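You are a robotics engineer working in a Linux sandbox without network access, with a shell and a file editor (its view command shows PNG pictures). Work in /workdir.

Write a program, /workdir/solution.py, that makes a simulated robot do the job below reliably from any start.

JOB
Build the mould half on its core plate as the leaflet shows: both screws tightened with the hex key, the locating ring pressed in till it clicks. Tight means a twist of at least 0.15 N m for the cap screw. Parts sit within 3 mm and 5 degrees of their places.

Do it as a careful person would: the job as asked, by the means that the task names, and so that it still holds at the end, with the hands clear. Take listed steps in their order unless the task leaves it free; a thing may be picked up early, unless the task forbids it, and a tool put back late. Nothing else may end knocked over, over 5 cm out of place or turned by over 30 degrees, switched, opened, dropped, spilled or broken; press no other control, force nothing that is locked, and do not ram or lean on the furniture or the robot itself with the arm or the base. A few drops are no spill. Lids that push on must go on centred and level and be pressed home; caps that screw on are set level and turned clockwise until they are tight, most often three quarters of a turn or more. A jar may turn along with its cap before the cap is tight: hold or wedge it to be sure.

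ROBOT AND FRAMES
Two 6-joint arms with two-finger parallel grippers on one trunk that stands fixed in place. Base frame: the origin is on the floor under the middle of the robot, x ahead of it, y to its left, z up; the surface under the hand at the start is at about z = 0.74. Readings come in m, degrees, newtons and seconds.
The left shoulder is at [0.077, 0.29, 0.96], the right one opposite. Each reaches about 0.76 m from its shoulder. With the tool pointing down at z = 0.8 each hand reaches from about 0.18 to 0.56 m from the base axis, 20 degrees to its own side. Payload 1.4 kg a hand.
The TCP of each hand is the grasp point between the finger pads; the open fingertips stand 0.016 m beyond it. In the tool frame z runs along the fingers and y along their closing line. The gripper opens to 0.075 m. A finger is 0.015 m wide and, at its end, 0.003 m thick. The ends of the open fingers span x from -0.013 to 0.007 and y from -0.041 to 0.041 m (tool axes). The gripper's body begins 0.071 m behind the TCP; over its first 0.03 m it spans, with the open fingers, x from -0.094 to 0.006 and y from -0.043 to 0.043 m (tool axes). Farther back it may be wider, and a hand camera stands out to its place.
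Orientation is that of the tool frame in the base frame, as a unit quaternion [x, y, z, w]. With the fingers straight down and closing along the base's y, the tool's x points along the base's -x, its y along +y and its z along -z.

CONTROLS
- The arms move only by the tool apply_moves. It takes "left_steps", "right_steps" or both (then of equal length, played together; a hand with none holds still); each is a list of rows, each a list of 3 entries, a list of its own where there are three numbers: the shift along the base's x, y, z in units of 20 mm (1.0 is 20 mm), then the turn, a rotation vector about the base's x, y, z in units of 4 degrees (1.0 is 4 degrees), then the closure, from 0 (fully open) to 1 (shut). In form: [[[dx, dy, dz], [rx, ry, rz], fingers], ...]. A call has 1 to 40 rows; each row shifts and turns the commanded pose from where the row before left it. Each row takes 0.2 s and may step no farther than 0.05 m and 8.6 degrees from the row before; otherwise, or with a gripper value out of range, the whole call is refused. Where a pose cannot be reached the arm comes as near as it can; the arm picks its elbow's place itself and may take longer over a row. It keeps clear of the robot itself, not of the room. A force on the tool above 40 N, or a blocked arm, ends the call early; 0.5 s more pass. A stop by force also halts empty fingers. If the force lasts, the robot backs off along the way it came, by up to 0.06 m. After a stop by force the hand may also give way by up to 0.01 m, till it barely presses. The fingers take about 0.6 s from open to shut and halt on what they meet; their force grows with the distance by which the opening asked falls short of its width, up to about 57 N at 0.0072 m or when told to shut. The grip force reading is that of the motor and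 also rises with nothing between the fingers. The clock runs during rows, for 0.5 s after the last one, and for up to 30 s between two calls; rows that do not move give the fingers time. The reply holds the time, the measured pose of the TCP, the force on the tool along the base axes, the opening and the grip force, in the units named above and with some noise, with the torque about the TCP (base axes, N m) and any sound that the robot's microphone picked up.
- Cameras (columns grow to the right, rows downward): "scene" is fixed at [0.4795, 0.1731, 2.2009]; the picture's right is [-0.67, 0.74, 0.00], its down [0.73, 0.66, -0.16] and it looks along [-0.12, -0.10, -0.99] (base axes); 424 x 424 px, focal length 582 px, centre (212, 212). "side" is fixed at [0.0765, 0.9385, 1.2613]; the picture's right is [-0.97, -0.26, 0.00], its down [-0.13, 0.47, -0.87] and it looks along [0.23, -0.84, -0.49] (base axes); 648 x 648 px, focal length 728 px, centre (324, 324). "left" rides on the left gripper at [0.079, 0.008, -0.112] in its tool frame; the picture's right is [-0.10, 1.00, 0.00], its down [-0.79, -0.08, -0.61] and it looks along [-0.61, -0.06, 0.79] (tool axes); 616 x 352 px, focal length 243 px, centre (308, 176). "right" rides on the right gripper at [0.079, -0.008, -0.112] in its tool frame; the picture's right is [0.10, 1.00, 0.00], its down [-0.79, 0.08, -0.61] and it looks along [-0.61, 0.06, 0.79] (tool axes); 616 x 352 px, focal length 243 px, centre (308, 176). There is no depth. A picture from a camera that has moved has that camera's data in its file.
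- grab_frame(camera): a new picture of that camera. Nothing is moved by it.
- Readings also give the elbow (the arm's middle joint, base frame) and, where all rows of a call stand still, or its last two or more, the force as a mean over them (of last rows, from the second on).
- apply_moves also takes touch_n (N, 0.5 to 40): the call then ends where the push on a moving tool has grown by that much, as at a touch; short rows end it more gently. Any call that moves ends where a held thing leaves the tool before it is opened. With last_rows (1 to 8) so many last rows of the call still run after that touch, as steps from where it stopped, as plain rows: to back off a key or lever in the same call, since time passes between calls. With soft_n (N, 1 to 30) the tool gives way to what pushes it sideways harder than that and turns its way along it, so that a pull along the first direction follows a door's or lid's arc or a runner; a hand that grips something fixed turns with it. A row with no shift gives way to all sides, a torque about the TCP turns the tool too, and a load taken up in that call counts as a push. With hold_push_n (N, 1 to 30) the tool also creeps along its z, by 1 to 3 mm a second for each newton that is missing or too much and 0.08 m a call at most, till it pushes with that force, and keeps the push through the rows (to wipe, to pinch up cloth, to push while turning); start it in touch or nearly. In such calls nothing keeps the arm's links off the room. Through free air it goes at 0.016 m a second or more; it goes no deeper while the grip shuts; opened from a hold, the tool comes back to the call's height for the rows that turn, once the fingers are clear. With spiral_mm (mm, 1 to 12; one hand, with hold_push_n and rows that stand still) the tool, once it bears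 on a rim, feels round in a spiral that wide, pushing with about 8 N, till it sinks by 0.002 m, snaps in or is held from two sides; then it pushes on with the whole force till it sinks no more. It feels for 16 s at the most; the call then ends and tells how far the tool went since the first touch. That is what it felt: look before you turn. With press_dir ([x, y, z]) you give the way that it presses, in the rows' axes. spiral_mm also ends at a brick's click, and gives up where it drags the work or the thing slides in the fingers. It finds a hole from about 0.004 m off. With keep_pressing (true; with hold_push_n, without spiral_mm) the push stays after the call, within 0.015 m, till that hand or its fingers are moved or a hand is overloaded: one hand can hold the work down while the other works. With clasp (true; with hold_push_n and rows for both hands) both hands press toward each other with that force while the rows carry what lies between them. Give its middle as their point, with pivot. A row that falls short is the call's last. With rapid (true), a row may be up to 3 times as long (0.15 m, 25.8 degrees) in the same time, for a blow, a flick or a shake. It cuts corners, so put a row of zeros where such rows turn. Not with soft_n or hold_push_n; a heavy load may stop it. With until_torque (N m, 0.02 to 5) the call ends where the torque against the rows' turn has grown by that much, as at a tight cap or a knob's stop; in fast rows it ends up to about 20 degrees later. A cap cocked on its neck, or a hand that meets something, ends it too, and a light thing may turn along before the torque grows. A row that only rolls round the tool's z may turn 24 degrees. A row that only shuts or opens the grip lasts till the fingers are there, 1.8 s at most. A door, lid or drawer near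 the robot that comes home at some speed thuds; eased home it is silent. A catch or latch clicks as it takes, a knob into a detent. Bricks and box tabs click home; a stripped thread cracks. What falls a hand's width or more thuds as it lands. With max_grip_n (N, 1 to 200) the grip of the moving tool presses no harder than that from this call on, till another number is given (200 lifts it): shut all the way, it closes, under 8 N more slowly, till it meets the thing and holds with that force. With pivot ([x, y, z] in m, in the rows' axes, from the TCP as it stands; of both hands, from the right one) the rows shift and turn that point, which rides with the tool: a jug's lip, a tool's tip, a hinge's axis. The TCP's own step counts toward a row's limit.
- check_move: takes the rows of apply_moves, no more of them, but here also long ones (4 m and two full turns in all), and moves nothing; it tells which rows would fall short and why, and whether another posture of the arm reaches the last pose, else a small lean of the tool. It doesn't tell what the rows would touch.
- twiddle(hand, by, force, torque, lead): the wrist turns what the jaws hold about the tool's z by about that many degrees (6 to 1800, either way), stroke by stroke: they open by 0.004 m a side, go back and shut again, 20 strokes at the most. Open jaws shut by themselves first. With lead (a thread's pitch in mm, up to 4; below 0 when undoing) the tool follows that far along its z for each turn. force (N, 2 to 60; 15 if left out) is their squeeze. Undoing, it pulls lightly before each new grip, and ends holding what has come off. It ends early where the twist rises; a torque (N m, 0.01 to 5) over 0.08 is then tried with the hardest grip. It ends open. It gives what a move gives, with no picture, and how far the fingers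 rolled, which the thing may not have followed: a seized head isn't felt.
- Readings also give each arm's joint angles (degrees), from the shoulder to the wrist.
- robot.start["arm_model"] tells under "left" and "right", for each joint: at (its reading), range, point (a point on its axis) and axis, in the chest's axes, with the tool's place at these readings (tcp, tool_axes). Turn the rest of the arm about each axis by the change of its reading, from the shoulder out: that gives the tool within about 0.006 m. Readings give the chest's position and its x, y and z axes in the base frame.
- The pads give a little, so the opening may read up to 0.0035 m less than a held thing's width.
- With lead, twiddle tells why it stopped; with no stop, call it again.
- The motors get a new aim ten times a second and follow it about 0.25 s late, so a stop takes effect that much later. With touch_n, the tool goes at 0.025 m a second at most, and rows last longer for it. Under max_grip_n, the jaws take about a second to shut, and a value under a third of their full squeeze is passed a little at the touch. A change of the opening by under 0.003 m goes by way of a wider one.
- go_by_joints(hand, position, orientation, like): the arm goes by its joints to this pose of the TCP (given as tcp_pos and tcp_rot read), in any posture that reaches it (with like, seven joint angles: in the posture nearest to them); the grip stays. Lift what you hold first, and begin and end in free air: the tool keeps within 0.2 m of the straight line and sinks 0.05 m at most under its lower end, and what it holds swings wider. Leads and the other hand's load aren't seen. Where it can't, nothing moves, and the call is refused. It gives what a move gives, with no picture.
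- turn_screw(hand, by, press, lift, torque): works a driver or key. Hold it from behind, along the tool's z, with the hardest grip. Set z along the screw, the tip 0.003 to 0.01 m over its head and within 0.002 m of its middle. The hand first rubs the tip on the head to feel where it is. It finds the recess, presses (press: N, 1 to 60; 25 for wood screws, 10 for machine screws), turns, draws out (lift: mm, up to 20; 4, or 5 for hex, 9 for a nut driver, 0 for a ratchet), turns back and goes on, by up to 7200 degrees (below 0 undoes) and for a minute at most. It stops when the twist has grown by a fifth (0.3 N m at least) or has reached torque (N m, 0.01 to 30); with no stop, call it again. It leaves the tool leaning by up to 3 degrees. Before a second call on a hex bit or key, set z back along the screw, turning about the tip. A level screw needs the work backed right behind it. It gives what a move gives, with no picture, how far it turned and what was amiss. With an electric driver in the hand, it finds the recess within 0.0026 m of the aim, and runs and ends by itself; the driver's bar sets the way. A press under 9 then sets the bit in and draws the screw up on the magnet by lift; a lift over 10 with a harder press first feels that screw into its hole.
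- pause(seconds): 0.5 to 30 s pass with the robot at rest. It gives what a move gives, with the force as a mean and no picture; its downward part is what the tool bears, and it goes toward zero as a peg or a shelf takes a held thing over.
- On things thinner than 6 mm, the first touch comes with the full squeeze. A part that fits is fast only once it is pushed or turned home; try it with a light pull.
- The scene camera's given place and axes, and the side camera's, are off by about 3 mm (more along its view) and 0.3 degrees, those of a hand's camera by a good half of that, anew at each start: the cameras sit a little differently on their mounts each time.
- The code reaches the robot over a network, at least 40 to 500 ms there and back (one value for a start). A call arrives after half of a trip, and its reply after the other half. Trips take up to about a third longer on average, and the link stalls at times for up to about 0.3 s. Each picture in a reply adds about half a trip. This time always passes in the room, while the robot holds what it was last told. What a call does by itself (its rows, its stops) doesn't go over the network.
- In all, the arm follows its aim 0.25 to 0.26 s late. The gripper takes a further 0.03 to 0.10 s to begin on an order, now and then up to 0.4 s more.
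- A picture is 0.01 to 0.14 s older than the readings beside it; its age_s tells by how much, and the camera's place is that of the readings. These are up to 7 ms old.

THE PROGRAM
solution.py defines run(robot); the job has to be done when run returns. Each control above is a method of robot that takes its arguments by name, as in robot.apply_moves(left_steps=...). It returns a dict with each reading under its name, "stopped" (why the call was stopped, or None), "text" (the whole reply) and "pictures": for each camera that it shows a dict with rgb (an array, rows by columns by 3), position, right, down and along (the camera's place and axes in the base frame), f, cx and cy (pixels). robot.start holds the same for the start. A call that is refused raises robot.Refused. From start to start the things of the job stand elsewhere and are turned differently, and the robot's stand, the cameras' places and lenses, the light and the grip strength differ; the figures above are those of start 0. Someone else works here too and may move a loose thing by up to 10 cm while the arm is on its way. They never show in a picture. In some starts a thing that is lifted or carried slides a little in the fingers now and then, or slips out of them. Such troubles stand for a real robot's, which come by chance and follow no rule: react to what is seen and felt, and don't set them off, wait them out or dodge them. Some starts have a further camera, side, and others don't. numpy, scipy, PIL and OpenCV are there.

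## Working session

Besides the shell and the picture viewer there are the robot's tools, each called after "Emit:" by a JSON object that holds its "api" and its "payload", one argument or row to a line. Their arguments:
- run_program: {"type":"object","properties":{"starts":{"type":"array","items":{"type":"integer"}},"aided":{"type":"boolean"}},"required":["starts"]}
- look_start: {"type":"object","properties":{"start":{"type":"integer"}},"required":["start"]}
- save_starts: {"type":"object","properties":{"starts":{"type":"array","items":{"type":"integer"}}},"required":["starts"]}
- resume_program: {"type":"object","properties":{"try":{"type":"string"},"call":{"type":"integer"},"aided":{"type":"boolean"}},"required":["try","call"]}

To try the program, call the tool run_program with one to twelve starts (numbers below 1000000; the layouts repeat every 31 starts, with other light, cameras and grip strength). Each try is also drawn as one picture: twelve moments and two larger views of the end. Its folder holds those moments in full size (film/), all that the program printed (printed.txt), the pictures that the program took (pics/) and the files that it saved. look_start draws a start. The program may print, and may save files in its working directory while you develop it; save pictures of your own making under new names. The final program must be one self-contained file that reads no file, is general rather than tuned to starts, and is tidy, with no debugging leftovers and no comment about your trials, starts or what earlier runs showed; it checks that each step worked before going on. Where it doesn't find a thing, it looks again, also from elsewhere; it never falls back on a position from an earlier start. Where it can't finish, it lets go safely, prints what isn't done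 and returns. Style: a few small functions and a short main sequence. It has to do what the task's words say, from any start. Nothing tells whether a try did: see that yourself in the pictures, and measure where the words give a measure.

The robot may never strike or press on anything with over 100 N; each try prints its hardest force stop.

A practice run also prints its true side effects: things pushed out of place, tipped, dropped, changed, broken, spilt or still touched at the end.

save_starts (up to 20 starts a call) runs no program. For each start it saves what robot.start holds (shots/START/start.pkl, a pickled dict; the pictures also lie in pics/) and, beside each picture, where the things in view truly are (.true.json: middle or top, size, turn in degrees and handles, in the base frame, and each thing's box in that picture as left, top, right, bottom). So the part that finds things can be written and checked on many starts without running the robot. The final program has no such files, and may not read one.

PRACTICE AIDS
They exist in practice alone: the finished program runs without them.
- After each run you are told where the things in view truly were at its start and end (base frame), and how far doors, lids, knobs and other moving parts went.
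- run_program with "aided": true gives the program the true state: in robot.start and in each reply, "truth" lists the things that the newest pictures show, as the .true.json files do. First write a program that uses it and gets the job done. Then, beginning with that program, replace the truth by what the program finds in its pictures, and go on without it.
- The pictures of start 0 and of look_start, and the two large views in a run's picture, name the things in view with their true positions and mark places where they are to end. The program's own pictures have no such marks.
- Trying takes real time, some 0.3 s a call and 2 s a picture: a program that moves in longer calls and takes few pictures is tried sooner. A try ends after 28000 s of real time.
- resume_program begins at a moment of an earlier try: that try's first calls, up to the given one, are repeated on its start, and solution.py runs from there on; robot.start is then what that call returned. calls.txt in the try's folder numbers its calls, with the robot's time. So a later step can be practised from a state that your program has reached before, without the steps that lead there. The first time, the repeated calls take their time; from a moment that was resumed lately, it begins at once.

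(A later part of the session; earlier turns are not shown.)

```bash
cd /workdir; cat src/d_find.py src/e_terrain.py src/f_arm.py
```

```text
# ---------------------------------------------------------------- finding things

def flat(points):
    return points[..., X] + 1j * points[..., Y]


def on_plane(picture, camera, pixels, height):
    """Where the rays through pixels meet a level, as x + iy."""
    slant = (pixels - picture.centre) / picture.focal
    rays = rotate(camera, np.c_[slant.real, slant.imag, np.ones(len(slant))])
    return flat(camera[:3, 3]) + flat(rays) * (height - camera[Z, 3]) / np.minimum(rays[:, Z], -1e-3)


def worth_searching(spots, camera, margin):
    """Which spots on the table lie within the arms' reach and are not seen at a grazing angle."""
    reach = np.minimum(abs(spots - 60 - 300j), abs(spots - 60 + 300j))
    steep = abs(spots - flat(camera[:3, 3])) < 1.3 * (camera[Z, 3] - TABLE) + margin
    return (reach < 750 + margin) & (spots.real > -150) & (steep | (camera[Z, 3] > TABLE + 550))


def edge_pixels(picture, camera, blur, margin):
    """Pixels on clear edges over the table that no known thing explains, and their directions."""
    field, power = picture.field(blur).view('c8')[..., 0], picture.tensor[..., 2]
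    rows, columns = np.nonzero((abs(field) > 0.35) & (power > picture.grain / 2))
    pixels, ways = columns + 1j * rows, np.exp(0.5j * np.angle(field[rows, columns]))
    beside = [map_coordinates(power, (p.imag, p.real), order=1) for p in (pixels + 1j * ways, pixels - 1j * ways)]
    spots = on_plane(picture, camera, pixels, TABLE)
    keep = (power[rows, columns] > np.maximum(*beside)) & worth_searching(spots, camera, margin)
    return pixels[keep], ways[keep]


def table_colour(picture, camera):
    spots = shift(RANDOM.uniform(170, 800, 1500), RANDOM.uniform(-650, 650, 1500), TABLE)[:, :3, 3]
    colours = np.r_[picture.colours(carry(inv(camera), spots)), [(150, 150, 150)]]
    return np.quantile(colours, 0.65, axis=0)


def looks_like(picture, thing, pose):
    """Whether the colours at a pose, taken against the table's, are those of a thing; None if glare hides them."""
    if thing.name in ('leaflet', 'rack', 'fingers'):
        return True
    colours = picture.colours(carry(pose, thing.shape.body), thing)
    colours = colours[colours.max(1) < 235] / picture.white
    if len(colours) < 15:
        return None if thing.kind.hue else True
    hue, saturation, value = cv2.cvtColor(colours.astype('f4')[None], cv2.COLOR_RGB2HSV)[0].T
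    if thing.kind.hue:
        tinted = saturation > 0.4
        if tinted.mean() < 0.3:
            return None if np.median(value) > 1.1 else False
        return bool(abs(np.median((hue[tinted] - thing.kind.hue + 180) % 360) - 180) < 10)
    if thing.name in ('spacer block', 'cap screw'):
        return bool(np.mean((value < 0.7) & (saturation * value < 0.15)) > 0.5)
    return bool(np.mean((saturation < 0.3) & (value > 0.2)) > 0.5)


def lay_on_edges(picture, camera, anchors, size):
    """Places and yaws that lay some level edge of a thing on some edge in the picture."""
    pixels, ways = edge_pixels(picture, camera, 2.0 if size > 100 else 1.0, size)
    some = RANDOM.permutation(np.repeat(np.arange(len(pixels)), int(2 + size / 6)))[:120000]
    anchors, pixels = RANDOM.choice(anchors, len(some)), pixels[some]
    spots, ahead = (on_plane(picture, camera, p, TABLE + anchors[:, Z])
                    for p in (pixels, pixels + ways[some] * RANDOM.choice(BOTH, len(some))))
    yaws = np.angle((ahead - spots) / flat(anchors[:, 3:]))
    return spots - np.exp(1j * yaws) * flat(anchors), yaws


def guesses(picture, camera, shape, rest, count):
    """The likeliest poses of a shape that rests on the table in a given way."""
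    edges = shape.facing(carry(inv(rest), np.array([[0, 40, 2000]]))[0], 1500)
    level = edges[abs(rotate(rest, edges[:, 3:6])[:, Z]) < 0.15]
    straight = abs(level[:, 3:6]).max(1) == 1
    level = level[straight] if straight.mean() > 0.15 else level
    spots, yaws = lay_on_edges(picture, camera, np.c_[carry(rest, level[:, :3]), rotate(rest, level[:, 3:6])],
                               shape.size.max())
    sensible = worth_searching(spots, camera, shape.size.max() / 5)
    if shape is KINDS['leaflet'].shape:
        sensible &= (np.cos(yaws - np.angle(spots)) > 0.7) & (abs(spots) > 400)
    spots, yaws = spots[sensible], yaws[sensible]
    if not len(spots):
        return []
    rounds = ((level[:14], 2.0, len(spots) // 6 + 9, 0), (edges[:50], 2.0, 500, 0), (edges[:150], 2.0, 100, 4),
              (edges[:150], 1.3, 50, 2), (edges[:200], 1.0, 100, 0))
    for points, blur, keep, jitter in rounds:
        poses = shift(spots.real, spots.imag, TABLE) @ turn(Z, yaws / RAD) @ rest
        best = np.argsort(-picture.agreement(inv(camera) @ poses, points, blur))
        if keep <= 100:
            best = best[np.sort(np.unique(np.round(spots[best] / 5), return_index=True)[1])]
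        spots, yaws, poses = spots[best[:keep]], yaws[best[:keep]], poses[best[:keep]]
        if jitter:
            noise = jitter * RANDOM.normal(size=(3, 8, len(spots))) * np.sign(np.arange(8))[:, None]
            spots, yaws = (spots + noise[0] + 1j * noise[1]).ravel(), (yaws + noise[2] * 2 / shape.size.max()).ravel()
    return poses[~np.tril(abs(spots[:, None] - spots) < 12, -1).any(1)][:count]

# ---------------------------------------------------------------- keeping clear

BEAM = Shape([box(245, 864, 800, 856, 44)] + [rod(55, 856, 1000, 60, 300 * side) for side in BOTH])
LINK_SHAPES = {1: Shape([box(75, 100, -40, 305)]), 2: Shape([box(80, 85, -40, 285, -55)]),
               3: Shape([box(100, 85, -35, 110)]), 5: Shape([rod(32, -35, 70)])}


def camera_shape(side):
    cube = carry(shift(79.1, 8 * side, -112.4) @ turn(Y, -37.7), box(24, 26, -25, 0)[0])
    return Shape([(cube, []), box(110, 20, -138, -122, 30, 5 * side)])


def skin(shape, pitch):
    """Points spread over the faces of a shape."""
    points = []
    for corners in shape.solids:
        for a, b, c in corners[ConvexHull(corners).simplices]:
            count = int(max(norm(b - a), norm(c - a)) / pitch * 1.5) + 1
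            i, j = np.triu_indices(count + 1)
            points.append(a + np.outer(i / count, b - a) + np.outer(1 - j / count, c - a))
    points = np.vstack([shape.corners] + points)
    return points[np.unique(np.round(points / pitch), axis=0, return_index=True)[1]]


@functools.lru_cache(maxsize=None)
def hand_points(opening, side):
    """Points on the hand, its wrist and its camera, in tool axes."""
    gripper = gripper_shape(opening)
    fine, coarse = skin(gripper, 4), skin(gripper, 10)
    wrist = Shape([rod(33, -135, -100, -44.3), rod(52, -215, -135, -44.3)])
    points = np.vstack([gripper.corners, fine[fine[:, Z] > -5], coarse[(coarse[:, Z] <= -5) & (coarse[:, Z] > -100)],
                        skin(camera_shape(side), 14), skin(wrist, 28)]).astype('f4')
    points[:, ::2] -= np.maximum(points[:, :1] + points[:, Z:] - 19, 0) / 2
    return points


class Terrain:
    """Height maps of all that stands around, grown by several margins."""
    MARGINS, PRICES = (1, 3, 7, 16), (1000, 6, 2, 0.5)
    CORNER, SIZE = np.array([-300, -1000]), (2000, 1300)

    def __init__(self, items):
        self.maps = np.full((len(self.MARGINS), *self.SIZE), TABLE, 'i2')
        solids = [carry(pose, corners) for shape, pose in items for corners in shape.solids]
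        for corners in sorted(solids, key=lambda c: c[:, Z].max()):
            hull = cv2.convexHull(np.round(corners[:, :2] - self.CORNER).astype('i4'))
            for heights, margin in zip(self.maps, self.MARGINS):
                cv2.fillConvexPoly(heights, hull, int(corners[:, Z].max()))
                cv2.polylines(heights, [hull], True, int(corners[:, Z].max()), 2 * margin - 1)

    def cells(self, points):
        columns = np.clip((points[..., X] + 0.5 - self.CORNER[X]).astype('i4'), 0, self.SIZE[1] - 1)
        return columns + self.SIZE[1] * np.clip((points[..., Y] + 0.5 - self.CORNER[Y]).astype('i4'), 0, self.SIZE[0] - 1)

    def height(self, points):
        return self.maps[0].take(self.cells(points))

    def cost(self, poses, points):
        """The price of nearness for each tool pose; the fingertips need no margin below them."""
        world = carry(poses.astype('f4'), points.astype('f4'))
        cells = self.cells(world)
        share = np.clip((norm(points[:, ::2] - (0, 12), axis=1) - 15) / 50, 0, 1).astype('f4')
        total, near = np.zeros(len(poses)), np.arange(len(poses))
        for heights, margin, price in list(zip(self.maps, self.MARGINS, self.PRICES))[::-1]:
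            near = near[(heights.take(cells[near]) + (margin + 2) * share - 0.7 > world[near, :, Z]).any(1)]
            total[near] += price
        return total


def strain(joints):
    """The price of being near the joints' limits or at full stretch."""
    room = np.minimum(joints - JOINT_LOW, JOINT_HIGH - joints) - (0, 0, 8, 1, 2, 2)
    return np.where(room < 0, 1000, (4, 4, 25, 4, 4, 4) * np.exp(-abs(room) / (6, 6, 9, 6, 6, 6))).sum(-1)


def glide(corners, pace):
    """Joint angles row by row through given ones, easing in and out; pace is the longest step."""
    fine = np.vstack([np.linspace(a, b, 20) for a, b in zip(corners, corners[1:])])
    poses = links(fine)[-1]
    steps = gap(poses[:-1], poses[1:])
    clock = np.r_[0, np.cumsum(np.maximum(norm(steps[:, :3], axis=1) / pace, norm(steps[:, 3:], axis=1) / 7.5))]
    speed = np.minimum(1, 0.4 * np.arange(1, int(clock[-1] + 2.6) + 1))
    times = np.cumsum(np.minimum(speed, speed[::-1]))
    return np.transpose([np.interp(times / times[-1] * clock[-1], clock, column) for column in fine.T])


# ---------------------------------------------------------------- moving an arm

class Arm:
    """One arm. Poses are true poses of the tool; joint angles are as the motors read them."""
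    STIFFNESS = np.array([80, 80, 80, 40, 10, 10]) * RAD

    def __init__(self, world, name, side):
        self.world, self.name, self.side = world, name, side
        self.tool = Tool(world.belief, side)
        self.mount = shift(79.1, 8 * side, -112.4) @ turn(Z, 90 + 5.6 * side) @ turn(X, -37.73)
        self.camera = Frame(world.belief, (2, 2, 2.5, 0.2, 0.2, 0.2), self.mount, self.tool)
        self.parking = solve(turn(Z, 75 * side) @ shift(270, 0, 50) @ turn(Y, 170))
        self.fingers = Thing(world.belief, 'fingers', Kind(gripper_shape(OPENING)))
        self.fingers.put(self.tool, twist((0.25, 0, -2.33, 0, -0.25, 0)), np.full(6, 0.02))
        self.held, self.hold, self.closure, self.bias = None, None, 0.0, np.zeros(3)
        self.note(world.robot.start)
        self.aim = self.tool.joints

    def note(self, reply):
        pose = shift(*np.multiply(reply[self.name + '_tcp_pos'], 1000) + self.bias)
        pose[:3, :3] = Rotation.from_quat(reply[self.name + '_tcp_rot']).as_matrix()
        self.tool.read(solve(inv(self.tool.shoulder) @ pose))
        self.opening, self.reply = 1000 * reply[self.name + '_gripper_width'], reply

    def note_camera(self, picture):
        """Takes the joint angles from a picture's data, and brings later readings in line with them."""
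        pose = picture.told @ inv(self.mount)
        self.bias += 0.3 * (pose[:3, 3] - np.multiply(self.reply[self.name + '_tcp_pos'], 1000) - self.bias)
        self.tool.read(solve(inv(self.tool.shoulder) @ pose))

    def bodies(self):
        """The shapes of the arm with their poses."""
        poses = self.tool.links()
        return [(gripper_shape(round(self.opening)), poses[-1])] + [(s, poses[i]) for i, s in LINK_SHAPES.items()]

    def follow(self, path, **options):
        """Runs through joint angles, a row for each."""
        for first in range(0, len(path), 40):
            joints = np.vstack([self.aim, path[first:first + 40]])
            poses = links(joints)[-1]
            shifts = np.diff(poses[:, :3, 3], axis=0) / 20
            turns = Rotation.from_matrix((poses[1:] @ inv(poses[:-1]))[:, :3, :3]).as_rotvec() / RAD / 4
            rows = [[a, b, self.closure] for a, b in zip(shifts.tolist(), turns.tolist())]
            self.note(self.world.robot.apply_moves(**{self.name + '_steps': rows}, **options))
            self.aim = self.tool.joints if self.reply['stopped'] else joints[-1]
            log('  HEARD', self.reply['heard']) if 'heard' in self.reply else 0
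            if self.held and (self.opening < self.hold.width - 7 or 'left the tool' in self.reply['text']):
                thing, self.held = self.held, None
                thing.attach(None)
                thing.lost = thing.fallen = True
                raise Trouble(f'the {thing.name} slipped out of the fingers')
            if self.reply['stopped']:
                raise Stopped(f"the {self.name} arm was {self.reply['stopped']}")

    def settle(self, path, swing=0.7):
        """Follows a path in free air and rocks the joints at its end, so that friction leaves them on their aim."""
        rocking = np.outer(swing * np.array([1, -0.85, 0.7, -0.55, 0.4, -0.25, 0, 0]), (1, 1, -1, 1.5, 1.5, 1.5))
        self.follow(np.vstack([path, path[-1] + rocking]))
        miss = self.tool.joints - self.aim
        self.aim = self.aim + miss * np.clip(abs(miss) / 0.5, 0.3, 1)

    def grip(self, opening, **options):
        self.closure = float(np.clip(1 - opening / OPENING, 0, 1))
        self.follow([self.aim] * 3, **options)

    def strain(self, poses):
        return strain(solve(inv(self.tool.base.pose) @ poses) - self.tool.offset.value)

    def price(self, poses, terrain, opening=OPENING):
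        """How bad each pose is for this arm; 1000 or more where it cannot be taken."""
        total = self.strain(poses)
        fine = total < 1000
        total[fine] += terrain.cost(poses[fine], hand_points(round(opening), self.side))
        return total

    def route(self, goal):
        """A clear path to given joint angles, high over the table unless it is short."""
        terrain, points = self.world.terrain(), hand_points(round(self.opening), self.side)
        if self.held:
            points = np.vstack([points, carry(self.held.local, self.held.shape.edges[:150, :3])])
        ends = np.array([self.tool.pose_at(self.aim), self.tool.pose_at(goal)])
        clearance = carry(ends, points)[..., Z].min(1) - TABLE
        ways, options = [[self.aim, goal]] if norm((ends[1] - ends[0])[:2, 3]) < 30 else [], []
        for level, shrink in ((115, 1), (140, 1), (180, 1), (140, 0.85), (200, 0.85), (260, 0.7), (300, 1)):
            vias = inv(self.tool.base.pose) @ shift(z=np.maximum(level - clearance, 0) * [[0.3], [0.6], [1]]) @ ends
            vias[2, :, :2, 3] *= shrink
            vias = np.clip(solve(vias) - self.tool.errors(goal), JOINT_LOW + (2, 2, 8, 1, 2, 2), JOINT_HIGH - 1)
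            ways.append([self.aim, *vias[:, 0], *vias[::-1, 1], goal])
        for corners in ways:
            poses = shift(z=-6) @ self.tool.base.pose @ links(glide(corners, 10) + self.tool.errors(goal))[-1]
            away = norm((poses[:, None] - ends)[..., :3, 3], axis=2).min(1) > 8
            options.append((terrain.cost(poses[away], points).sum() + 2 * len(options), corners))
            if options[-1][0] < 8:
                break
        price, corners = min(options, key=lambda option: option[0])
        log('  route', len(options), price) if price > 500 else None
        if price >= 4000:
            raise Trouble(f'the {self.name} arm finds no clear way')
        return glide(corners, 30 if self.held else 42)

    def travel(self, pose, settle=False):
        """Goes to a pose through free air, with the other arm out of the way."""
        for other in self.world.arms:
            if other is not self:
                other.park()
        path = self.route(self.tool.joints_for(pose))
        if settle:
            self.settle(path)
        else:
            self.follow(np.vstack([path, path[-1]]))

    def straight(self, pose, pace):
        """The path along a straight line to a pose."""
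        steps = np.outer((0.75, 0.5, 0.25, 0), gap(pose, self.tool.pose_at(self.aim)))
        return glide([self.aim] + [self.tool.joints_for(via) for via in pose @ twist(steps)], pace)

    def rise(self, height, pace=8):
        self.follow(self.straight(shift(z=height) @ self.tool.pose_at(self.aim), pace))

    def lower(self, pose):
        """Goes straight down to a pose and makes up for the joints' lag."""
        self.follow(self.straight(pose, 4))
        for _ in range(3):
            if (self.tool.pose - pose)[Z, 3] > 0.8:
                self.follow([self.aim + self.tool.joints_for(pose) - self.tool.joints])

    def pressing(self, joints, point, force):
        """The aim at which the soft joints, held at these angles, press a point down with so many newtons."""
        twists = adjoint(shift(*-point)) @ screws(self.tool.base.pose @ np.array(links(joints + self.tool.errors(joints))))
        return joints - force * twists[Z] / RAD / 1000 / self.STIFFNESS

    def park(self):
        if abs(self.aim - self.parking).max() > 3:
            self.follow(self.route(self.parking))
```

```bash
cd /workdir; cat src/g_world.py src/h_plan.py
```

```text
# ---------------------------------------------------------------- the world as seen

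ON_TABLE = (5, 5, 0.1, 0.05, 0.05, 4)
IN_HOLE = (0.3, 0.3, 0.3, 0.8, 0.8, 3)


class World:
    """The arms and the things, kept up to date from pictures."""

    def __init__(self, robot):
        self.robot, self.belief = robot, Belief()
        self.arms = [Arm(self, 'left', 1), Arm(self, 'right', -1)]
        self.overhead = Frame(self.belief, (3, 3, 5, 0.3, 0.3, 0.3), Picture(robot.start['pictures']['scene']).told)
        self.things = [Thing(self.belief, name, kind) for name, kind in KINDS.items() for _ in kind.seats or [None]]
        self.leaflet, self.core, self.rack = self.things[:3]
        self.spots = []
        for name, places in RACK_PLACES.items():
            for thing, place in zip(self.named(name), places):
                thing.put(self.rack, place, IN_HOLE)
                thing.lost = False

    def named(self, name):
        return [thing for thing in self.things if thing.name == name]

    def known(self):
        return [thing for thing in self.things if thing.known]

    def missing(self):
        return [thing for thing in self.things if thing.lost]

    def terrain(self, *without):
        without += tuple(arm.held for arm in self.arms)
        return Terrain([(t.shape, t.pose) for t in self.known() if t not in without] + [(BEAM, np.eye(4))])

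    def look(self, arm=None, discover=True):
        """Takes a picture with an arm's camera or the scene's, and learns from it."""
        name, camera = (arm.name, arm.camera) if arm else ('scene', self.overhead)
        picture = Picture(self.robot.grab_frame(camera=name)['pictures'][name])
        if arm:
            arm.note_camera(picture)
            if arm.opening > OPENING - 0.7:
                self.track(picture, camera, arm.fingers)
            if arm.held:
                arm.held.loosen((0.05, 0.03, 0.15, 0.1, 0.25, 0.1), arm.hold.pinch)
        self.note_blockers(picture, camera)
        picture.white, pose = table_colour(picture, camera.pose), camera.pose
        scale = {t: picture.focal / norm((t.pose - pose)[:3, 3]) for t in self.known() if t is not self.leaflet}
        for thing in sorted(scale, key=lambda t: -scale[t] * len(t.shape.edges)):
            thing.seen = self.track(picture, camera, thing) if scale[thing] > 0.55 or not arm else None
            if thing.seen is False and not thing.parent and arm:
                thing.lost = discover
                log('  LOST', thing.name, np.array(thing.match[2:])) if discover else 0
            if norm(gap(pose, camera.pose)) > 3:
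                pose = camera.pose
                self.note_blockers(picture, camera)
        if discover and self.missing():
            self.discover(picture, camera)
        return picture

    def note_blockers(self, picture, camera):
        picture.blockers, back = [], inv(camera.pose)
        for arm in self.arms:
            own = camera is arm.camera
            for shape, pose in arm.bodies()[:1] if own else arm.bodies():
                picture.block(arm, shape, back @ pose, 1.2 if own else 15)
        picture.block(self, BEAM, back, 8)
        for thing in self.known():
            picture.block(thing, thing.shape, back @ thing.pose, 8 if thing is self.leaflet else -0.6)

    def track(self, picture, camera, thing):
        """Fits a thing where it is expected: True if it is there, False if not, None if that can't be told."""
        pose, jacobian = inv(camera.pose) @ thing.pose, thing.relative_to(camera)
        ray = np.r_[inv(pose)[:3, 3], 0, 0, 0]
        blur = np.outer(ray, ray) * (0.25 * norm(ray) / picture.focal / thing.shape.size.max()) ** 2
        spread = jacobian @ self.belief.cov @ jacobian.T + blur + np.diag([norm(ray) / 2000] * 3 + [0.05] * 3) ** 2
        match = picture.match(thing.shape, pose, spread, thing)
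        if thing.jolt is not None:
            jolted = picture.match(thing.shape, pose, spread + np.diag(np.square(thing.jolt)), thing)
            if jolted and jolted.support > max(0.45, match.support + 0.1 if match else 0) and jolted.share > 0.3:
                log('  jolt', thing.name, jolted.step, match and match.support, jolted.support)
                match, spread = jolted, spread + np.diag(np.square(thing.jolt))
                thing.doubt(thing.jolt)
        thing.match = match
        if not match:
            return None
        alien = looks_like(picture, thing, pose @ twist(match.step)) is False
        if match.surprise > 50 or match.support < (0.7 if alien else 0.33):
            return False if match.share > 0.55 else None
        self.belief.correct(jacobian, spread, match.step, match.gain)
        return True if match.share > 0.15 else None

    def discover(self, picture, camera):
        """Looks for the things that are missing."""
        self.note_blockers(picture, camera)
        for _, shape, back, _, _ in picture.blockers:
            picture.cover(shape, inv(back))
        for name in dict.fromkeys(thing.name for thing in self.missing()):
            spare = sorted((thing for thing in self.named(name) if thing.lost), key=lambda thing: not thing.fallen)
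            load = [(thing.shape, thing.local) for thing in self.things if thing.parent is spare[0] and not thing.lost]
            shape = joined([(spare[0].shape, np.eye(4))] + load) if load else spare[0].shape
            for thing, pose in zip(spare, sightings(picture, camera.pose, spare[0], shape, self.terrain())):
                if thing is self.core and pose[:3, X] @ thing.pose[:3, X] < 0:
                    pose = pose @ turn(Z, 180)
                thing.put(None, pose, abs(np.kron(np.eye(2), pose[:3, :3].T)) @ ON_TABLE)
                thing.lost, thing.fallen = False, not thing.upright
                thing.seen = thing is self.leaflet or self.track(picture, camera, thing)
                log('  found', thing.name, pose[:3, 3], pose[:3, Z], thing.match and np.array(thing.match[2:]))
                self.note_blockers(picture, camera)
                picture.cover(shape, inv(camera.pose) @ thing.pose)


def sightings(picture, camera, thing, shape, terrain):
    """The poses at which a picture shows such a thing on free table, the clearest first."""
    found = []
    for rest in thing.rests():
        spread = adjoint(inv(rest)) @ np.diag([4, 4, 1, 0.4, 0.4, 2 + 2 * thing.fallen]) ** 2 @ adjoint(inv(rest)).T
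        for pose in guesses(picture, camera, shape, rest, 10):
            match = picture.match(shape, inv(camera) @ pose, spread)
            score = match.support * match.share ** 0.3 if match and match.share > 0.55 else 0
            if score > (0.42 if thing.name == 'leaflet' else 0.56):
                pose = pose @ inv(rest) @ twist(adjoint(rest) @ match.step * (1, 1, 0, 0, 0, 1)) @ rest
                taken = np.mean(terrain.height(carry(pose, shape.body)) > TABLE)
                if looks_like(picture, thing, inv(camera) @ pose) and taken < 0.3:
                    found.append((score, pose))
    poses = [pose for _, pose in sorted(found, key=lambda item: -item[0])]
    middles = [carry(pose, shape.corners).mean(0) for pose in poses]
    return [pose for i, pose in enumerate(poses) if all(norm(middles[i] - m) > 0.9 * shape.size[Y] for m in middles[:i])]


def viewpoints(arm, spot, distances=(200, 250, 310)):
    """Poses, with their prices, from which an arm's camera has a free view of a spot."""
    heading = np.angle(complex(*(spot - arm.tool.shoulder[:3, 3])[:2])) / RAD
    yaw, tilt, bearing, distance = (a.ravel() for a in np.meshgrid(range(-90, 91, 30), (0, 15, 30, 45), (12, 22), distances))
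    ahead = shift(distance * np.sin(bearing * RAD) - 79, 0, 112 - distance * np.cos(bearing * RAD))
    poses = shift(*spot) @ turn(Z, heading + yaw) @ turn(Y, 180 - tilt) @ ahead
    prices = arm.price(shift(z=-25) @ poses, arm.world.terrain()) + strain(arm.tool.joints_for(poses))
    good = (prices < 5) & (poses[:, Z, 3] > TABLE + 140)
    return poses[good], prices[good]


def calibrate(arm, spot, count=6):
    """Looks at a spot from poses as different as can be, which shows the arm's errors."""
    poses, prices = viewpoints(arm, spot, (200, 250, 310, 380))
    if not len(poses):
        return
    joints = arm.tool.joints_for(poses)
    novelty = 1e4 - abs(joints[:, 5]) - 10 * prices - 0.2 * abs(poses[:, Z, 3] - TABLE - 180)
    for turn_number in range(min(count, len(poses))):
        best = novelty.argmax()
        arm.travel(poses[best], settle=not turn_number)
        arm.world.look(arm, discover=turn_number > 0)
        novelty = np.minimum(novelty, norm((joints - joints[best]) * (1, 1, 1, 1, 1, 0.5), axis=1))


def survey(arm, rings=((400, 12), (260, 0))):
    """Sweeps an arm's camera over its side of the table."""
    for way, (radius, tilt) in zip(itertools.cycle(BOTH), rings):
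        for swing in (-40, -5, 30, 65)[::way]:
            pose = arm.tool.shoulder @ turn(Z, swing * arm.side) @ shift(radius, 0, -15) @ turn(Y, 180 - tilt)
            if arm.world.missing() and arm.price(pose[None], arm.world.terrain())[0] < 2.4:
                arm.travel(pose)
                arm.world.look(arm, discover=True)



def peer(world, spot):
    """Looks at a spot from near by with the nearer arm's camera, each time from elsewhere."""
    arm = min(world.arms, key=lambda arm: norm(arm.tool.shoulder[:3, 3] - spot))
    poses, prices = viewpoints(arm, spot)
    if len(poses):
        arm.travel(poses[np.argmin(prices + poses[:, Z, 3] / 30 + RANDOM.uniform(0, 3, len(poses)))])
        world.look(arm)


def search(world, found, spot=None):
    """Looks near a spot, from above and all over the table, until found() holds."""
    def from_above():
        for arm in world.arms:
            arm.park()
        world.look()
    near = [] if spot is None else [functools.partial(peer, world, np.r_[spot[:2] + aside, TABLE])
                                    for aside in ((0, 0), (0, 0), (70, 70), (-70, 70), (-70, -70), (70, -70))]
    sweeps = [functools.partial(survey, arm, rings) for rings in (((400, 12), (260, 0)), ((480, 30), (330, 0), (190, -5)))
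              for arm in world.arms]
    for attempt in near[:2] + [from_above] + near[2:] + sweeps:
        if not found():
            attempt()


# ---------------------------------------------------------------- choosing grips

Grip = collections.namedtuple('Grip', 'pinch pose width opening price')
DROPS = np.array([0, 2, 5, 8, 10.5, 13, 18])
REGRIP = 7


def grips(thing):
    """The ways to hold a thing; pinch lies upright between the fingertips, pose is the tool's."""
    found = []
    for number, (width, height, yaw, offsets, tilts) in enumerate(thing.kind.pinches):
        for x, tilt in itertools.product(offsets, tilts):
            pinch = turn(Z, yaw) @ shift(x, 0, height + 6)
            if tilt in STEEP or not thing.upright:
                found.append(Grip(pinch, pinch @ turn(Y, 180 - tilt) @ shift(z=-10), width,
                                  min(OPENING, width + (14 if thing.round else 20)), number + abs(x) / 4 + 3 * (width > 60)))
    return found


def access(arm, terrain, poses, grip, rise, drops=DROPS[:1]):
    """The prices of holding a thing at poses and above them, for each height at which it is let go."""
    tools = poses @ grip.pose
    leaning = (np.arccos(np.clip(-tools[:, Z, Z], -1, 1)) / RAD / 35) ** 2 + 1000 * (abs(tools[:, Z, Y]) > 0.2)
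    return (arm.price(shift(z=drops) @ tools[:, None], terrain, grip.opening) + 0.3 * drops
            + (arm.strain(shift(z=rise) @ tools) + leaning + grip.price / 2)[:, None])


def headroom(thing):
    """How far a thing has to rise to come free."""
    return thing.kind.gates[0] + 15 if thing.parent else 20


def seating(thing, seat):
    """The price, for an arm and a grip, of putting a thing into a seat."""
    return lambda arm, grip, terrain: access(arm, terrain, seat @ thing.symmetries, grip, thing.kind.gates[0] + 15, DROPS).min()


def plan(world, thing, use):
    """An arm, a grip and a turn of the thing that suit its use, and a stop for a new grip if it needs one."""
    terrain, ways = world.terrain(thing), list(itertools.product(world.arms, grips(thing)))

    def prices(pose, rise):
        return np.array([access(arm, terrain, pose @ thing.symmetries, grip, rise)[:, 0] for arm, grip in ways])
    taking = prices(thing.pose, headroom(thing))
    using = np.array([use(arm, grip, terrain) for arm, grip in ways])
    stops, onward = [None], using[None]
    if (taking.min(1) + using).min() > using.min() + REGRIP + 3:
        stops += free_stops(world, thing, terrain)
        there = np.array([prices(stop, 20).min(1) for stop in stops[1:]]).reshape(-1, len(ways))
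        for _ in range(3):
            onward = np.vstack([using, there + REGRIP + (there + onward.min(0)).min(1, keepdims=True)])
    totals = taking.min(1) + onward
    if totals.min() >= 1000:
        raise Trouble(f'no arm can bring the {thing.name} to its place')
    stop, way = np.unravel_index(totals.argmin(), totals.shape)
    log('plan', thing.name, ways[way][0].name, 'tilt %.0f x %.0f w %d' % (np.degrees(np.arctan2(-ways[way][1].pose[2, 0], -ways[way][1].pose[2, 2])), ways[way][1].pinch[0, 3], ways[way][1].width), 'price %.1f take %.1f use %.1f' % (totals.min(), taking[way].min(), using.min()), 'RELAY %s' % stops[stop][:3, 3] if stop else '')
    return *ways[way], thing.symmetries[taking[way].argmin()], stops[stop]


def free_stops(world, thing, terrain, count=16):
    """Poses on free table, amid the places where things have stood, in which a thing can be set down."""
    stops, shoulders = [], np.array([flat(arm.tool.shoulder[:3, 3]) for arm in world.arms])
    first, second = (shoulders[abs(shoulders - flat(t.pose[:3, 3])).argmin()] for t in (thing, world.core))
    for rest in thing.rests():
        corners = carry(rest, thing.shape.corners)
        spots = RANDOM.dirichlet(np.full(len(world.spots), 0.15), 1500) @ world.spots
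        poses = shift(spots.real, spots.imag, TABLE) @ turn(Z, RANDOM.uniform(0, 360, len(spots)))
        ground = skin(Shape([box(*np.ptp(corners, axis=0)[:2] + 50, 0, 1, *corners.mean(0)[:2])]), 12)
        free = (terrain.height(carry(poses, ground)) == TABLE).all(1)
        awkward = np.maximum(abs(abs(spots - first) - 430), abs(abs(spots - second) - 430))
        order = np.argsort(awkward + RANDOM.uniform(0, 2000, len(spots)) * (awkward > 110) + RANDOM.uniform(0, 4000, len(spots)))
        stops += list(poses[order[free[order]][:count]] @ rest)
    return stops
```

```bash
cd /workdir; cat src/i_handle.py src/j_screw.py src/k_main.py; cat dev.py x_main.py; cat build.py ed.py ev.sh lg.sh
```

```text
# ---------------------------------------------------------------- taking and setting down

def confirm(arm, thing, grip):
    """Looks whether a thing is still where it was, with room for the fingers."""
    before = thing.pose
    thing.jolt = None if thing.parent else abs(np.kron(np.eye(2), before[:3, :3].T)) @ ON_TABLE
    arm.world.look(arm)
    thing.jolt = None
    log('  confirm', thing.seen, thing.match and np.array(thing.match[2:]), gap(before, thing.pose)) if not thing.seen or thing.match.support < .6 or norm(gap(before, thing.pose)[:3]) > 1 else 0
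    if not thing.known or norm(gap(before, thing.pose)) > 12:
        raise Trouble(f'the {thing.name} is not where it was')
    if arm.price((shift(z=2) @ thing.pose @ grip.pose)[None], arm.world.terrain(thing), grip.opening - 4)[0] >= 1000:
        raise Trouble(f'there is no room to take the {thing.name}')


def take(arm, thing, grip, turned):
    """Grips a thing and lifts it free."""
    thing.rebase(turned)
    above = carry(thing.pose, thing.shape.corners)[:, Z].max() - (thing.pose @ grip.pinch)[Z, 3] + 14
    arm.closure = 1 - grip.opening / OPENING
    arm.travel(shift(z=above + 35) @ thing.pose @ grip.pose)
    confirm(arm, thing, grip)
    for _ in range(3):
        arm.settle(arm.straight(shift(z=above) @ thing.pose @ grip.pose, 12))
        confirm(arm, thing, grip)
        if norm((arm.tool.pose - thing.pose @ grip.pose)[:2, 3]) < 1.8:
            break
    arm.lower(thing.pose @ grip.pose)
    arm.grip(0)
    log('  width %.1f' % arm.opening, gap(thing.pose @ grip.pinch, arm.tool.pose @ inv(grip.pose) @ grip.pinch))
    if not -4.5 < arm.opening - grip.width < 2:
        arm.grip(grip.opening)
        arm.rise(above)
        raise Trouble(f'the fingers missed the {thing.name}')
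    lift = headroom(thing)
    note_grip(arm, thing, grip)
    arm.rise(lift + 12)
    check_hold(arm)


def note_grip(arm, thing, grip):
    """From now on the thing rides with the tool; the jaws have centred and squared it."""
    squared = np.array([0, 1, 0, 1, 0, 1])
    thing.attach(arm.tool)
    thing.rebase(grip.pinch)
    thing.local = thing.local @ twist(gap(thing.local, inv(grip.pose) @ grip.pinch) * squared)
    thing.doubt((0.4, 0.4, 0.3, 0.8, 1.2, 0.6), keep=1 - squared)
    thing.rebase(inv(grip.pinch))
    arm.held, arm.hold = thing, grip


def check_hold(arm):
    """Looks how the held thing sits in the fingers: it may have slid."""
    thing, before = arm.held, arm.held.local
    thing.jolt = np.r_[0.3 + 5 * abs(thing.pose[Z, :3]), 0.3, 0.3, 0.2]
    arm.world.look(arm)
    if not thing.seen:
        thing.loosen((2.5, 0.2, 2.5, 0.5, 10, 0.5), arm.hold.pinch)
        arm.world.look(arm)
    thing.jolt = None
    log('  hold', thing.seen, thing.match and np.array(thing.match[2:]), gap(before, thing.local)) if not thing.seen or thing.match.support < .55 or norm(gap(before, thing.local)) > .9 else 0


def line_up(arm, target, height, tolerance=0.8):
    """Brings the held thing to a height over its target, as exactly as the camera shows."""
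    thing = arm.held
    for attempt in range(5):
        pose = shift(z=height) @ target() @ inv(thing.local)
        if norm((pose - arm.tool.pose)[:2, 3]) > 25:
            arm.travel(shift(z=20) @ pose, settle=True)
        else:
            arm.settle(arm.straight(pose, 10))
        check_hold(arm)
        miss = gap(shift(z=height) @ target(), thing.pose)
        aside = norm(miss[:2]) + abs(miss[5]) * RAD * thing.shape.size[X] / 3
        if aside < tolerance * (1 + attempt / 4) and abs(miss[Z]) < 4:
            break
    log('  line', attempt, miss)


def wiggle(arm, target, radius, force):
    """Presses the held thing down and moves it round in growing circles."""
    thing = arm.held
    foot = target() @ shift(z=gap(target(), thing.pose)[Z] - 1)
    phase = np.arange(24) * 0.9
    size = radius * np.minimum(np.linspace(0.2, 1.15, 24), np.linspace(8, 0, 24))
    swings = np.c_[np.cos(phase), np.sin(phase), 0 * phase, 0.2 * np.cos(0.6 * phase), 0.2 * np.sin(0.6 * phase),
                   0.4 * np.sin(1.45 * phase)]
    path = arm.tool.joints_for(foot @ twist(swings * size[:, None]) @ inv(thing.local))
    arm.follow([arm.pressing(joints, foot[:3, 3], force) for joints in path])


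def sink(arm, target, gate, floor, slack):
    """Lowers the held thing through a gate to a floor, or nearly so, working it in where it catches."""
    def height():
        return gap(target(), arm.held.pose)[Z]
    stuck = 0
    while height() > floor + (slack if stuck else 2):
        if stuck > 3:
            return False
        before = height()
        aim = max(gate - 5 if before > gate - 2 else before - 30, floor - 1)
        arm.follow(arm.straight(target() @ shift(z=aim - 3) @ inv(arm.held.local), 2.5 if before > gate - 2 else 4))
        log('  sink to %.0f' % aim, gap(target(), arm.held.pose))
        if height() > aim + (2.8 if aim > gate - 9 or aim < floor else 5):
            wiggle(arm, target, 2.5 + 1.5 * stuck, 1.5 + 0.3 * stuck)
            log('  wiggled', gap(target(), arm.held.pose))
        stuck = stuck + 1 if height() > before - 1.5 else 0
    return True


def let_go(arm, parent, local, sigma, jolt=None):
    """Opens the fingers, rises, and looks at the thing where it should now be."""
    thing, arm.held = arm.held, None
    arm.follow([arm.tool.joints])
    thing.put(parent, local, sigma)
    arm.grip(arm.hold.opening)
    arm.rise(55, 10)
    thing.jolt = jolt
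    arm.world.look(arm)
    thing.jolt = None
    log('  left', thing.seen, thing.match and np.array(thing.match[2:]), gap(local, thing.local))


def best_turn(arm, pose, rise, drops):
    """The turn of the held thing, and the height for letting go, that suit the arm best at a pose."""
    thing = arm.held
    slid = shift(z=max(0, (inv(thing.local) - arm.hold.pose)[Z, 3]) * thing.upright)
    prices = access(arm, arm.world.terrain(), slid @ pose @ thing.symmetries, arm.hold, rise, drops)
    turned, drop = np.unravel_index(prices.argmin(), prices.shape)
    log('  PRICE', prices.min()) if prices.min() > 100 else 0
    return thing.symmetries[turned], drops[drop]


def set_down(arm, stop):
    """Puts the held thing on the table."""
    thing, stop = arm.held, stop @ best_turn(arm, stop, 20, DROPS[:1])[0]
    arm.travel(shift(z=40) @ stop @ inv(thing.local), settle=True)
    line_up(arm, lambda: stop, 10, 4)
    arm.lower(shift(z=-0.5) @ stop @ inv(thing.local))
    let_go(arm, None, stop, abs(np.kron(np.eye(2), stop[:3, :3].T)) @ ON_TABLE)


def fit(arm, base, seat):
    """Puts the held thing into its seat on another one."""
    thing, (first, last) = arm.held, arm.held.kind.gates

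    def target():
        if not base.known:
            raise Trouble(f'the {base.name} is not where it was')
        return base.pose @ seat @ turned
    for _ in range(3):
        turned, _ = best_turn(arm, base.pose @ seat, first + 15, DROPS)
        line_up(arm, target, first + 7)
        drop = best_turn(arm, base.pose @ seat, first + 15, DROPS)[1]
        if sink(arm, target, first, drop, np.clip(last - 3 - drop, 2.5, 8)):
            return let_go(arm, base, seat @ turned, (0.3, 0.3, 1, 0.5, 0.5, 0.3), (0.3, 0.3, 6, 1.5, 1.5, 0))
        arm.rise(first + 16 - gap(target(), thing.pose)[Z], 4)
    raise Trouble(f'the {thing.name} does not go in')


def press(world, thing, forces):
    """Presses on a thing's top with the fingertips, harder and harder; True if it clicks."""
    opening = {'locating ring': 21, 'return spring': 11}.get(thing.name, 0 if thing.round else 20)
    top, terrain = thing.pose @ shift(z=thing.shape.top), world.terrain(thing)
    poses = (top @ shift(z=5) @ thing.symmetries[:, None] @ turn(Y, 180 - np.array(STEEP)) @ shift(z=-10)).reshape(-1, 4, 4)
    prices = np.array([arm.price(shift(z=2) @ poses, terrain, opening) + 5 * poses[:, Z, Z]
                       + norm(arm.tool.shoulder - top) / 100 for arm in world.arms])
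    arm, pose = world.arms[prices.min(1).argmin()], poses[prices.min(0).argmin()]
    arm.closure = 1 - opening / OPENING
    arm.travel(shift(z=35) @ pose)
    for _ in range(2):
        world.look(arm)
        arm.settle(arm.straight(shift(z=9) @ pose, 10))
    arm.lower(shift(z=-2) @ pose)
    touching, clicked = arm.tool.joints, False
    log('  touch', gap(pose, arm.tool.pose))
    for force in forces:
        if not clicked:
            arm.follow(np.linspace(arm.aim, arm.pressing(touching, top[:3, 3], force), 6)[1:])
            clicked = 'click' in arm.reply.get('heard', '')
            log('  press', force, (arm.tool.pose - pose)[:3, 3], gap(pose, arm.tool.pose)[3:], arm.reply[arm.name + '_ft_force'])
    arm.follow(glide([arm.aim, touching], 10))
    arm.rise(45)
    return clicked


# ---------------------------------------------------------------- turning the screws

SOCKET = 4.0
TIGHT = 0.4


def stroke(arm, grip, terrain, screw):
    """The yaw at which the key should enter a screw, how far the arm can then turn it, and the price."""
    yaws = np.arange(360, 0, -5)
    poses = shift(*(screw.pose @ shift(z=screw.shape.top - SOCKET))[:3, 3]) @ turn(Z, yaws)
    prices = np.tile(access(arm, terrain, poses, grip, 12)[:, 0], 2)
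    options = []
    for span in (195, 135, 75):
        worst = np.lib.stride_tricks.sliding_window_view(prices, span // 5 + 1)[:len(yaws)].max(1)
        options.append((worst.min() + 1500 / span, yaws[worst.argmin()], span))
    return min(options)


def turn_key(arm, screw, start, span):
    """Sets the key into a screw, turns it clockwise and draws it out; True if the screw is tight."""
    key = arm.held

    def target():
        return shift(*(screw.pose @ shift(z=screw.shape.top - SOCKET))[:3, 3]) @ turn(Z, start)

    def sweep(angles, force, **options):
        foot = target() @ shift(z=-1)
        arm.follow([arm.pressing(arm.tool.joints_for(foot @ turn(Z, -angle) @ inv(key.local)), foot[:3, 3], force)
                    for angle in angles], **options)
        log('  turned', angles[-1], gap(target(), key.pose), arm.reply[arm.name + '_ft_force'], arm.reply[arm.name + '_moment'])
    screw.doubt((0.1, 0.1, 0.5, 0.1, 0.1, 0))
    line_up(arm, target, SOCKET + 6, 0.6)
    log('  screw at', screw.local[:3, 3], screw.seen, screw.match and np.array(screw.match[2:]))
    arm.follow(arm.straight(target() @ shift(z=-3) @ inv(key.local), 2.5))
    log('  down', gap(target(), key.pose))
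    wiggle(arm, target, 2.5, 1.5)
    log('  wiggled', gap(target(), key.pose))
    tight = False
    try:
        for first in range(0, span, 30):
            sweep(np.arange(first + 5, min(first + 30, span) + 1, 5), 2.5, until_torque=TIGHT)
    except Stopped as stop:
        log('  STOP', stop, gap(target(), key.pose), arm.reply[arm.name + '_ft_force'], arm.reply[arm.name + '_moment'])
        tight = True
    end = (30 - gap(target(), key.pose)[5]) % 360 - 30
    sweep([end - 2, end - 4], 0)
    arm.rise(SOCKET + 14, 5)
    hover = target() @ shift(z=SOCKET + 12)
    arm.follow(glide([arm.aim] + [arm.tool.joints_for(hover @ turn(Z, -angle) @ inv(key.local))
                                  for angle in np.linspace(end - 4, 0, 12)], 30))
    return tight


def tighten(world, screw):
    """Turns a screw with the hex key, stroke by stroke, till it is tight."""
    key = world.named('hex key')[0]
    arm = fetch(world, [key], lambda arm, grip, terrain: stroke(arm, grip, terrain, screw)[0])
    _, start, span = stroke(arm, arm.hold, world.terrain(), screw)
    log('stroke', _, start, span)
    for _ in range(10):
        if turn_key(arm, screw, start, span):
            break
    fit(arm, world.rack, RACK_PLACES['hex key'][0])


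# ---------------------------------------------------------------- the job

STACK = ('core insert', 'support plate', 'return spring', 'pin retainer', 'sprue puller', 'ejector pin',
         'ejector plate', 'spacer block', 'clamp plate', 'cap screw')


def get_bearings(world):
    """Finds the things and learns the arms' errors."""
    world.look()
    for arm in world.arms:
        arm.park()
    world.look()
    for arm in world.arms:
        large = [t for t in world.known() if t.shape.size[X] > 100 and t is not world.leaflet]
        if large:
            mark = min(large, key=lambda t: norm((t.pose - arm.tool.shoulder)[:2, 3]) - 250 * (t is world.core))
            calibrate(arm, carry(mark.pose, mark.shape.solids[0]).mean(0))
        survey(arm)
    search(world, lambda: all(thing.known for thing in world.things[1:]))
    world.spots = np.array([flat(t.pose[:3, 3]) for t in world.known() if t is not world.leaflet])


def fetch(world, things, use):
    """Takes one of some equal things in a grip that suits its use, setting it down on the way if need be."""
    for _ in range(6):
        for wanted in (world.core, things[0].parent or things[0], *things):
            search(world, lambda: wanted.known, wanted.pose[:3, 3])
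        thing = next((thing for thing in things if thing.known), None)
        if not thing or not world.core.known:
            break
        arm, grip, turned, stop = plan(world, thing, use)
        take(arm, thing, grip, turned)
        if stop is None:
            return arm
        set_down(arm, stop)
    raise Trouble(f'the {things[0].name} cannot be found or taken')


def install(world, name, seat):
    """Puts one part into its seat on the core plate and sees that it sits there."""
    spare = sorted((thing for thing in world.named(name) if not thing.fitted), key=lambda t: t.parent is not world.core)
    arm = fetch(world, spare, lambda *way: seating(spare[0], world.core.pose @ seat)(*way))
    thing = arm.held
    fit(arm, world.core, seat)
    thing.fitted = True


def press_ring(world):
    if not press(world, world.named('locating ring')[0], (4, 8, 12, 16, 20, 24, 28, 32)):
        raise Trouble('the locating ring does not click')


def free_hands(world):
    """Raises the hands and puts down what they hold."""
    for arm in world.arms:
        if arm.tool.pose[Z, 3] < TABLE + 190:
            arm.rise(40)
        if arm.held:
            thing, terrain = arm.held, world.terrain()
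            thing.fallen = True
            stops = free_stops(world, thing, terrain)
            set_down(arm, min(stops, key=lambda stop: access(arm, terrain, stop @ thing.symmetries, arm.hold, 20).min()
                              - 20 * stop[Z, Z]))


def persist(world, step, *arguments):
    """Tries a step several times; True once it has worked."""
    for attempt in range(6):
        try:
            if attempt:
                free_hands(world)
            step(world, *arguments)
            return True
        except (Trouble, world.robot.Refused) as trouble:
            log('TROUBLE')
            print(trouble)
    return False


def run(robot):
    world = World(robot)
    steps = [('finding the parts', get_bearings)]
    steps += [(f'fitting the {name}', install, name, seat) for name in STACK for seat in KINDS[name].seats]
    steps += [('tightening a cap screw', tighten, screw) for screw in world.named('cap screw')]
    steps += [('fitting the locating ring', install, 'locating ring', KINDS['locating ring'].seats[0]),
              ('pressing the locating ring in', press_ring)]
    while steps and persist(world, *steps[0][1:]):
        steps.pop(0)
    persist(world, free_hands)
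    print('Not done: ' + ', '.join(step[0] for step in steps) if steps else 'The mould half is built.')
import pickle, sys, time, traceback, os
np.set_printoptions(precision=2, suppress=True, linewidth=200)
cv2.setNumThreads(1)
class Rec:
    """dev: records all calls"""
    def __init__(s, robot):
        s.r = robot; s.start = robot.start; s.Refused = robot.Refused; s.f = open('rec.pkl', 'wb'); s.n = 0; s.truth = robot.start.get('truth')
        pickle.dump(('start', {}, robot.start), s.f)
    def __getattr__(s, name):
        def call(**kw):
            out = getattr(s.r, name)(**kw); s.n += 1
            pickle.dump((name, kw, out), s.f); s.f.flush()
            if out.get('truth'): s.truth = out['truth']
            if os.path.exists('/workdir/STOP') or os.path.exists('STOP'): raise KeyboardInterrupt
            return out
        return call
def devrun(main):
    look = World.look
    def noted(w, arm=None, *a, **k):
        p = look(w, arm, *a, **k); cam = arm.camera if arm else w.overhead
        with open('views.pkl', 'ab') as f:
            pickle.dump((REC[0].n, arm and arm.name, arm and (arm.opening, inv(cam.pose) @ arm.tool.pose), cam.pose, [(t.name, inv(cam.pose) @ t.pose, bool(arm and t is arm.held), t.seen, t.match and t.match[2:], getattr(t.parent, 'name', None)) for t in w.known()]), f)
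        return p
    World.look = noted
    def run(robot):
        keep = sys.stdout; sys.stdout = open('out.txt', 'w', buffering=1); t = time.time(); r = REC[0] = Rec(robot)
        try: main(r)
        except BaseException: traceback.print_exc(file=sys.stdout)
        print('END calls', r.n, 'real %.0f cpu %.0f' % (time.time() - t, time.process_time()))
        sys.stdout = keep
    return run
REC = [None]
def log(*a):
    print('[%d]' % (REC[0].n if REC[0] else 0), *a)
def save_state(w, step):
    U = w.belief.unknowns; ref = lambda p: None if p is None else ('tool', [a.tool for a in w.arms].index(p)) if isinstance(p, Tool) else ('u', U.index(p))
    d = dict(step=step, cov=w.belief.cov, spots=w.spots, arms=[{k: getattr(a, k) for k in ('aim', 'closure', 'bias')} | dict(held=ref(a.held), hold=a.hold and tuple(a.hold)) for a in w.arms],
             U=[{k: (ref(v) if k == 'parent' else v) for k, v in vars(u).items() if k in ('value', 'local', 'parent', 'lost', 'fallen', 'fitted')} for u in U])
    pickle.dump(d, open('state_%02d_%d.pkl' % (step, REC[0].n), 'wb'))
def load_state(w, d):
    U = w.belief.unknowns; de = lambda r: r and (w.arms[r[1]].tool if r[0] == 'tool' else U[r[1]])
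    w.belief.cov, w.spots = d['cov'], d['spots']
    for u, s in zip(U, d['U']): vars(u).update({k: (de(v) if k == 'parent' else v) for k, v in s.items()})
    for a, s in zip(w.arms, d['arms']): vars(a).update(s); a.held = de(a.held); a.hold = a.hold and Grip(*a.hold)
STATE = None
_persist = persist; STEP = [0]
def persist(w, *a):
    STEP[0] += 1
    if STATE and STEP[0] <= STATE['step']:
        if STEP[0] == 1: load_state(w, STATE)
        return True
    log('=== STEP', STEP[0], a[0].__name__, a[1] if len(a) > 1 and isinstance(a[1], str) else '', 't=%.0f' % max(x.reply['time'] for x in w.arms))
    ok = _persist(w, *a); save_state(w, STEP[0]); return ok
run = devrun(run)
import sys,glob,time,re
src=''.join(open(f).read() for f in sorted(glob.glob('/workdir/src/[a-y]_*.py'))).rstrip()+'\n'
open('/workdir/lib.py','w').write(src+'\n\ndef log(*a): print(*a)\n')
open('/workdir/bak/%s.py'%time.strftime('%d%H%M%S'),'w').write(src)
if sys.argv[1:]==['final']:
    open('/workdir/solution.py','w').write(re.sub(r'(?m)^ *log\(.*\n','',src))
elif len(sys.argv)>1:
    open('/workdir/solution.py','w').write(src+''.join('\n\n'+open(f).read() for f in sys.argv[1:]))
import glob
def _f(a):
    fs=[f for f in glob.glob('/workdir/src/*.py')+['/workdir/dev.py'] if a in open(f).read()]
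    if len(fs)==1 and open(fs[0]).read().count(a)==1: return fs[0]
    print('EDIT FAILED',fs,a[:90])
def sub(a,b):
    f=_f(a)
    if f: s=open(f).read(); open(f,'w').write(s.replace(a,b))
def between(a,b,new):
    f=_f(a)
    if f:
        s=open(f).read(); i=s.index(a); j=s.find(b,i+1) if b else len(s)
        if j<0: print('EDIT FAILED end',b); open('/tmp/failed.txt','w').write(new)
        else: open(f,'w').write(s[:i]+new+s[j:])
# events of a run: ev.sh 010 [pattern]
for d in runs/$1*; do echo "## $d $(tail -1 $d/out.txt)"; awk -v P="${2:-HEARD|jolt}" '/=== STEP/{s=$4" "$6" "$7; next} /^\[/{n=$1} (/^\[/ && $0~P) || (!/^\[/ && !/^END/ && !/^ /){l=$0; gsub(/  +/," ",l); if(l!=p) print (s!=ls?"<"s"> ":"") (/^\[/?"":n" ") substr(l,1,75); p=l; ls=s}' $d/out.txt; done
# lg.sh run from to
awk -v a=$2 -v b=$3 '/^\[/{n=substr($1,2)+0} n>=a&&n<=b' runs/$1/out.txt | sed 's/  */ /g; s/\[ /[/g; s/ \]/]/g' | sed -E 's/(-?[0-9]+\.[0-9])[0-9]+/\1/g' | cut -c1-${4:-110}
```

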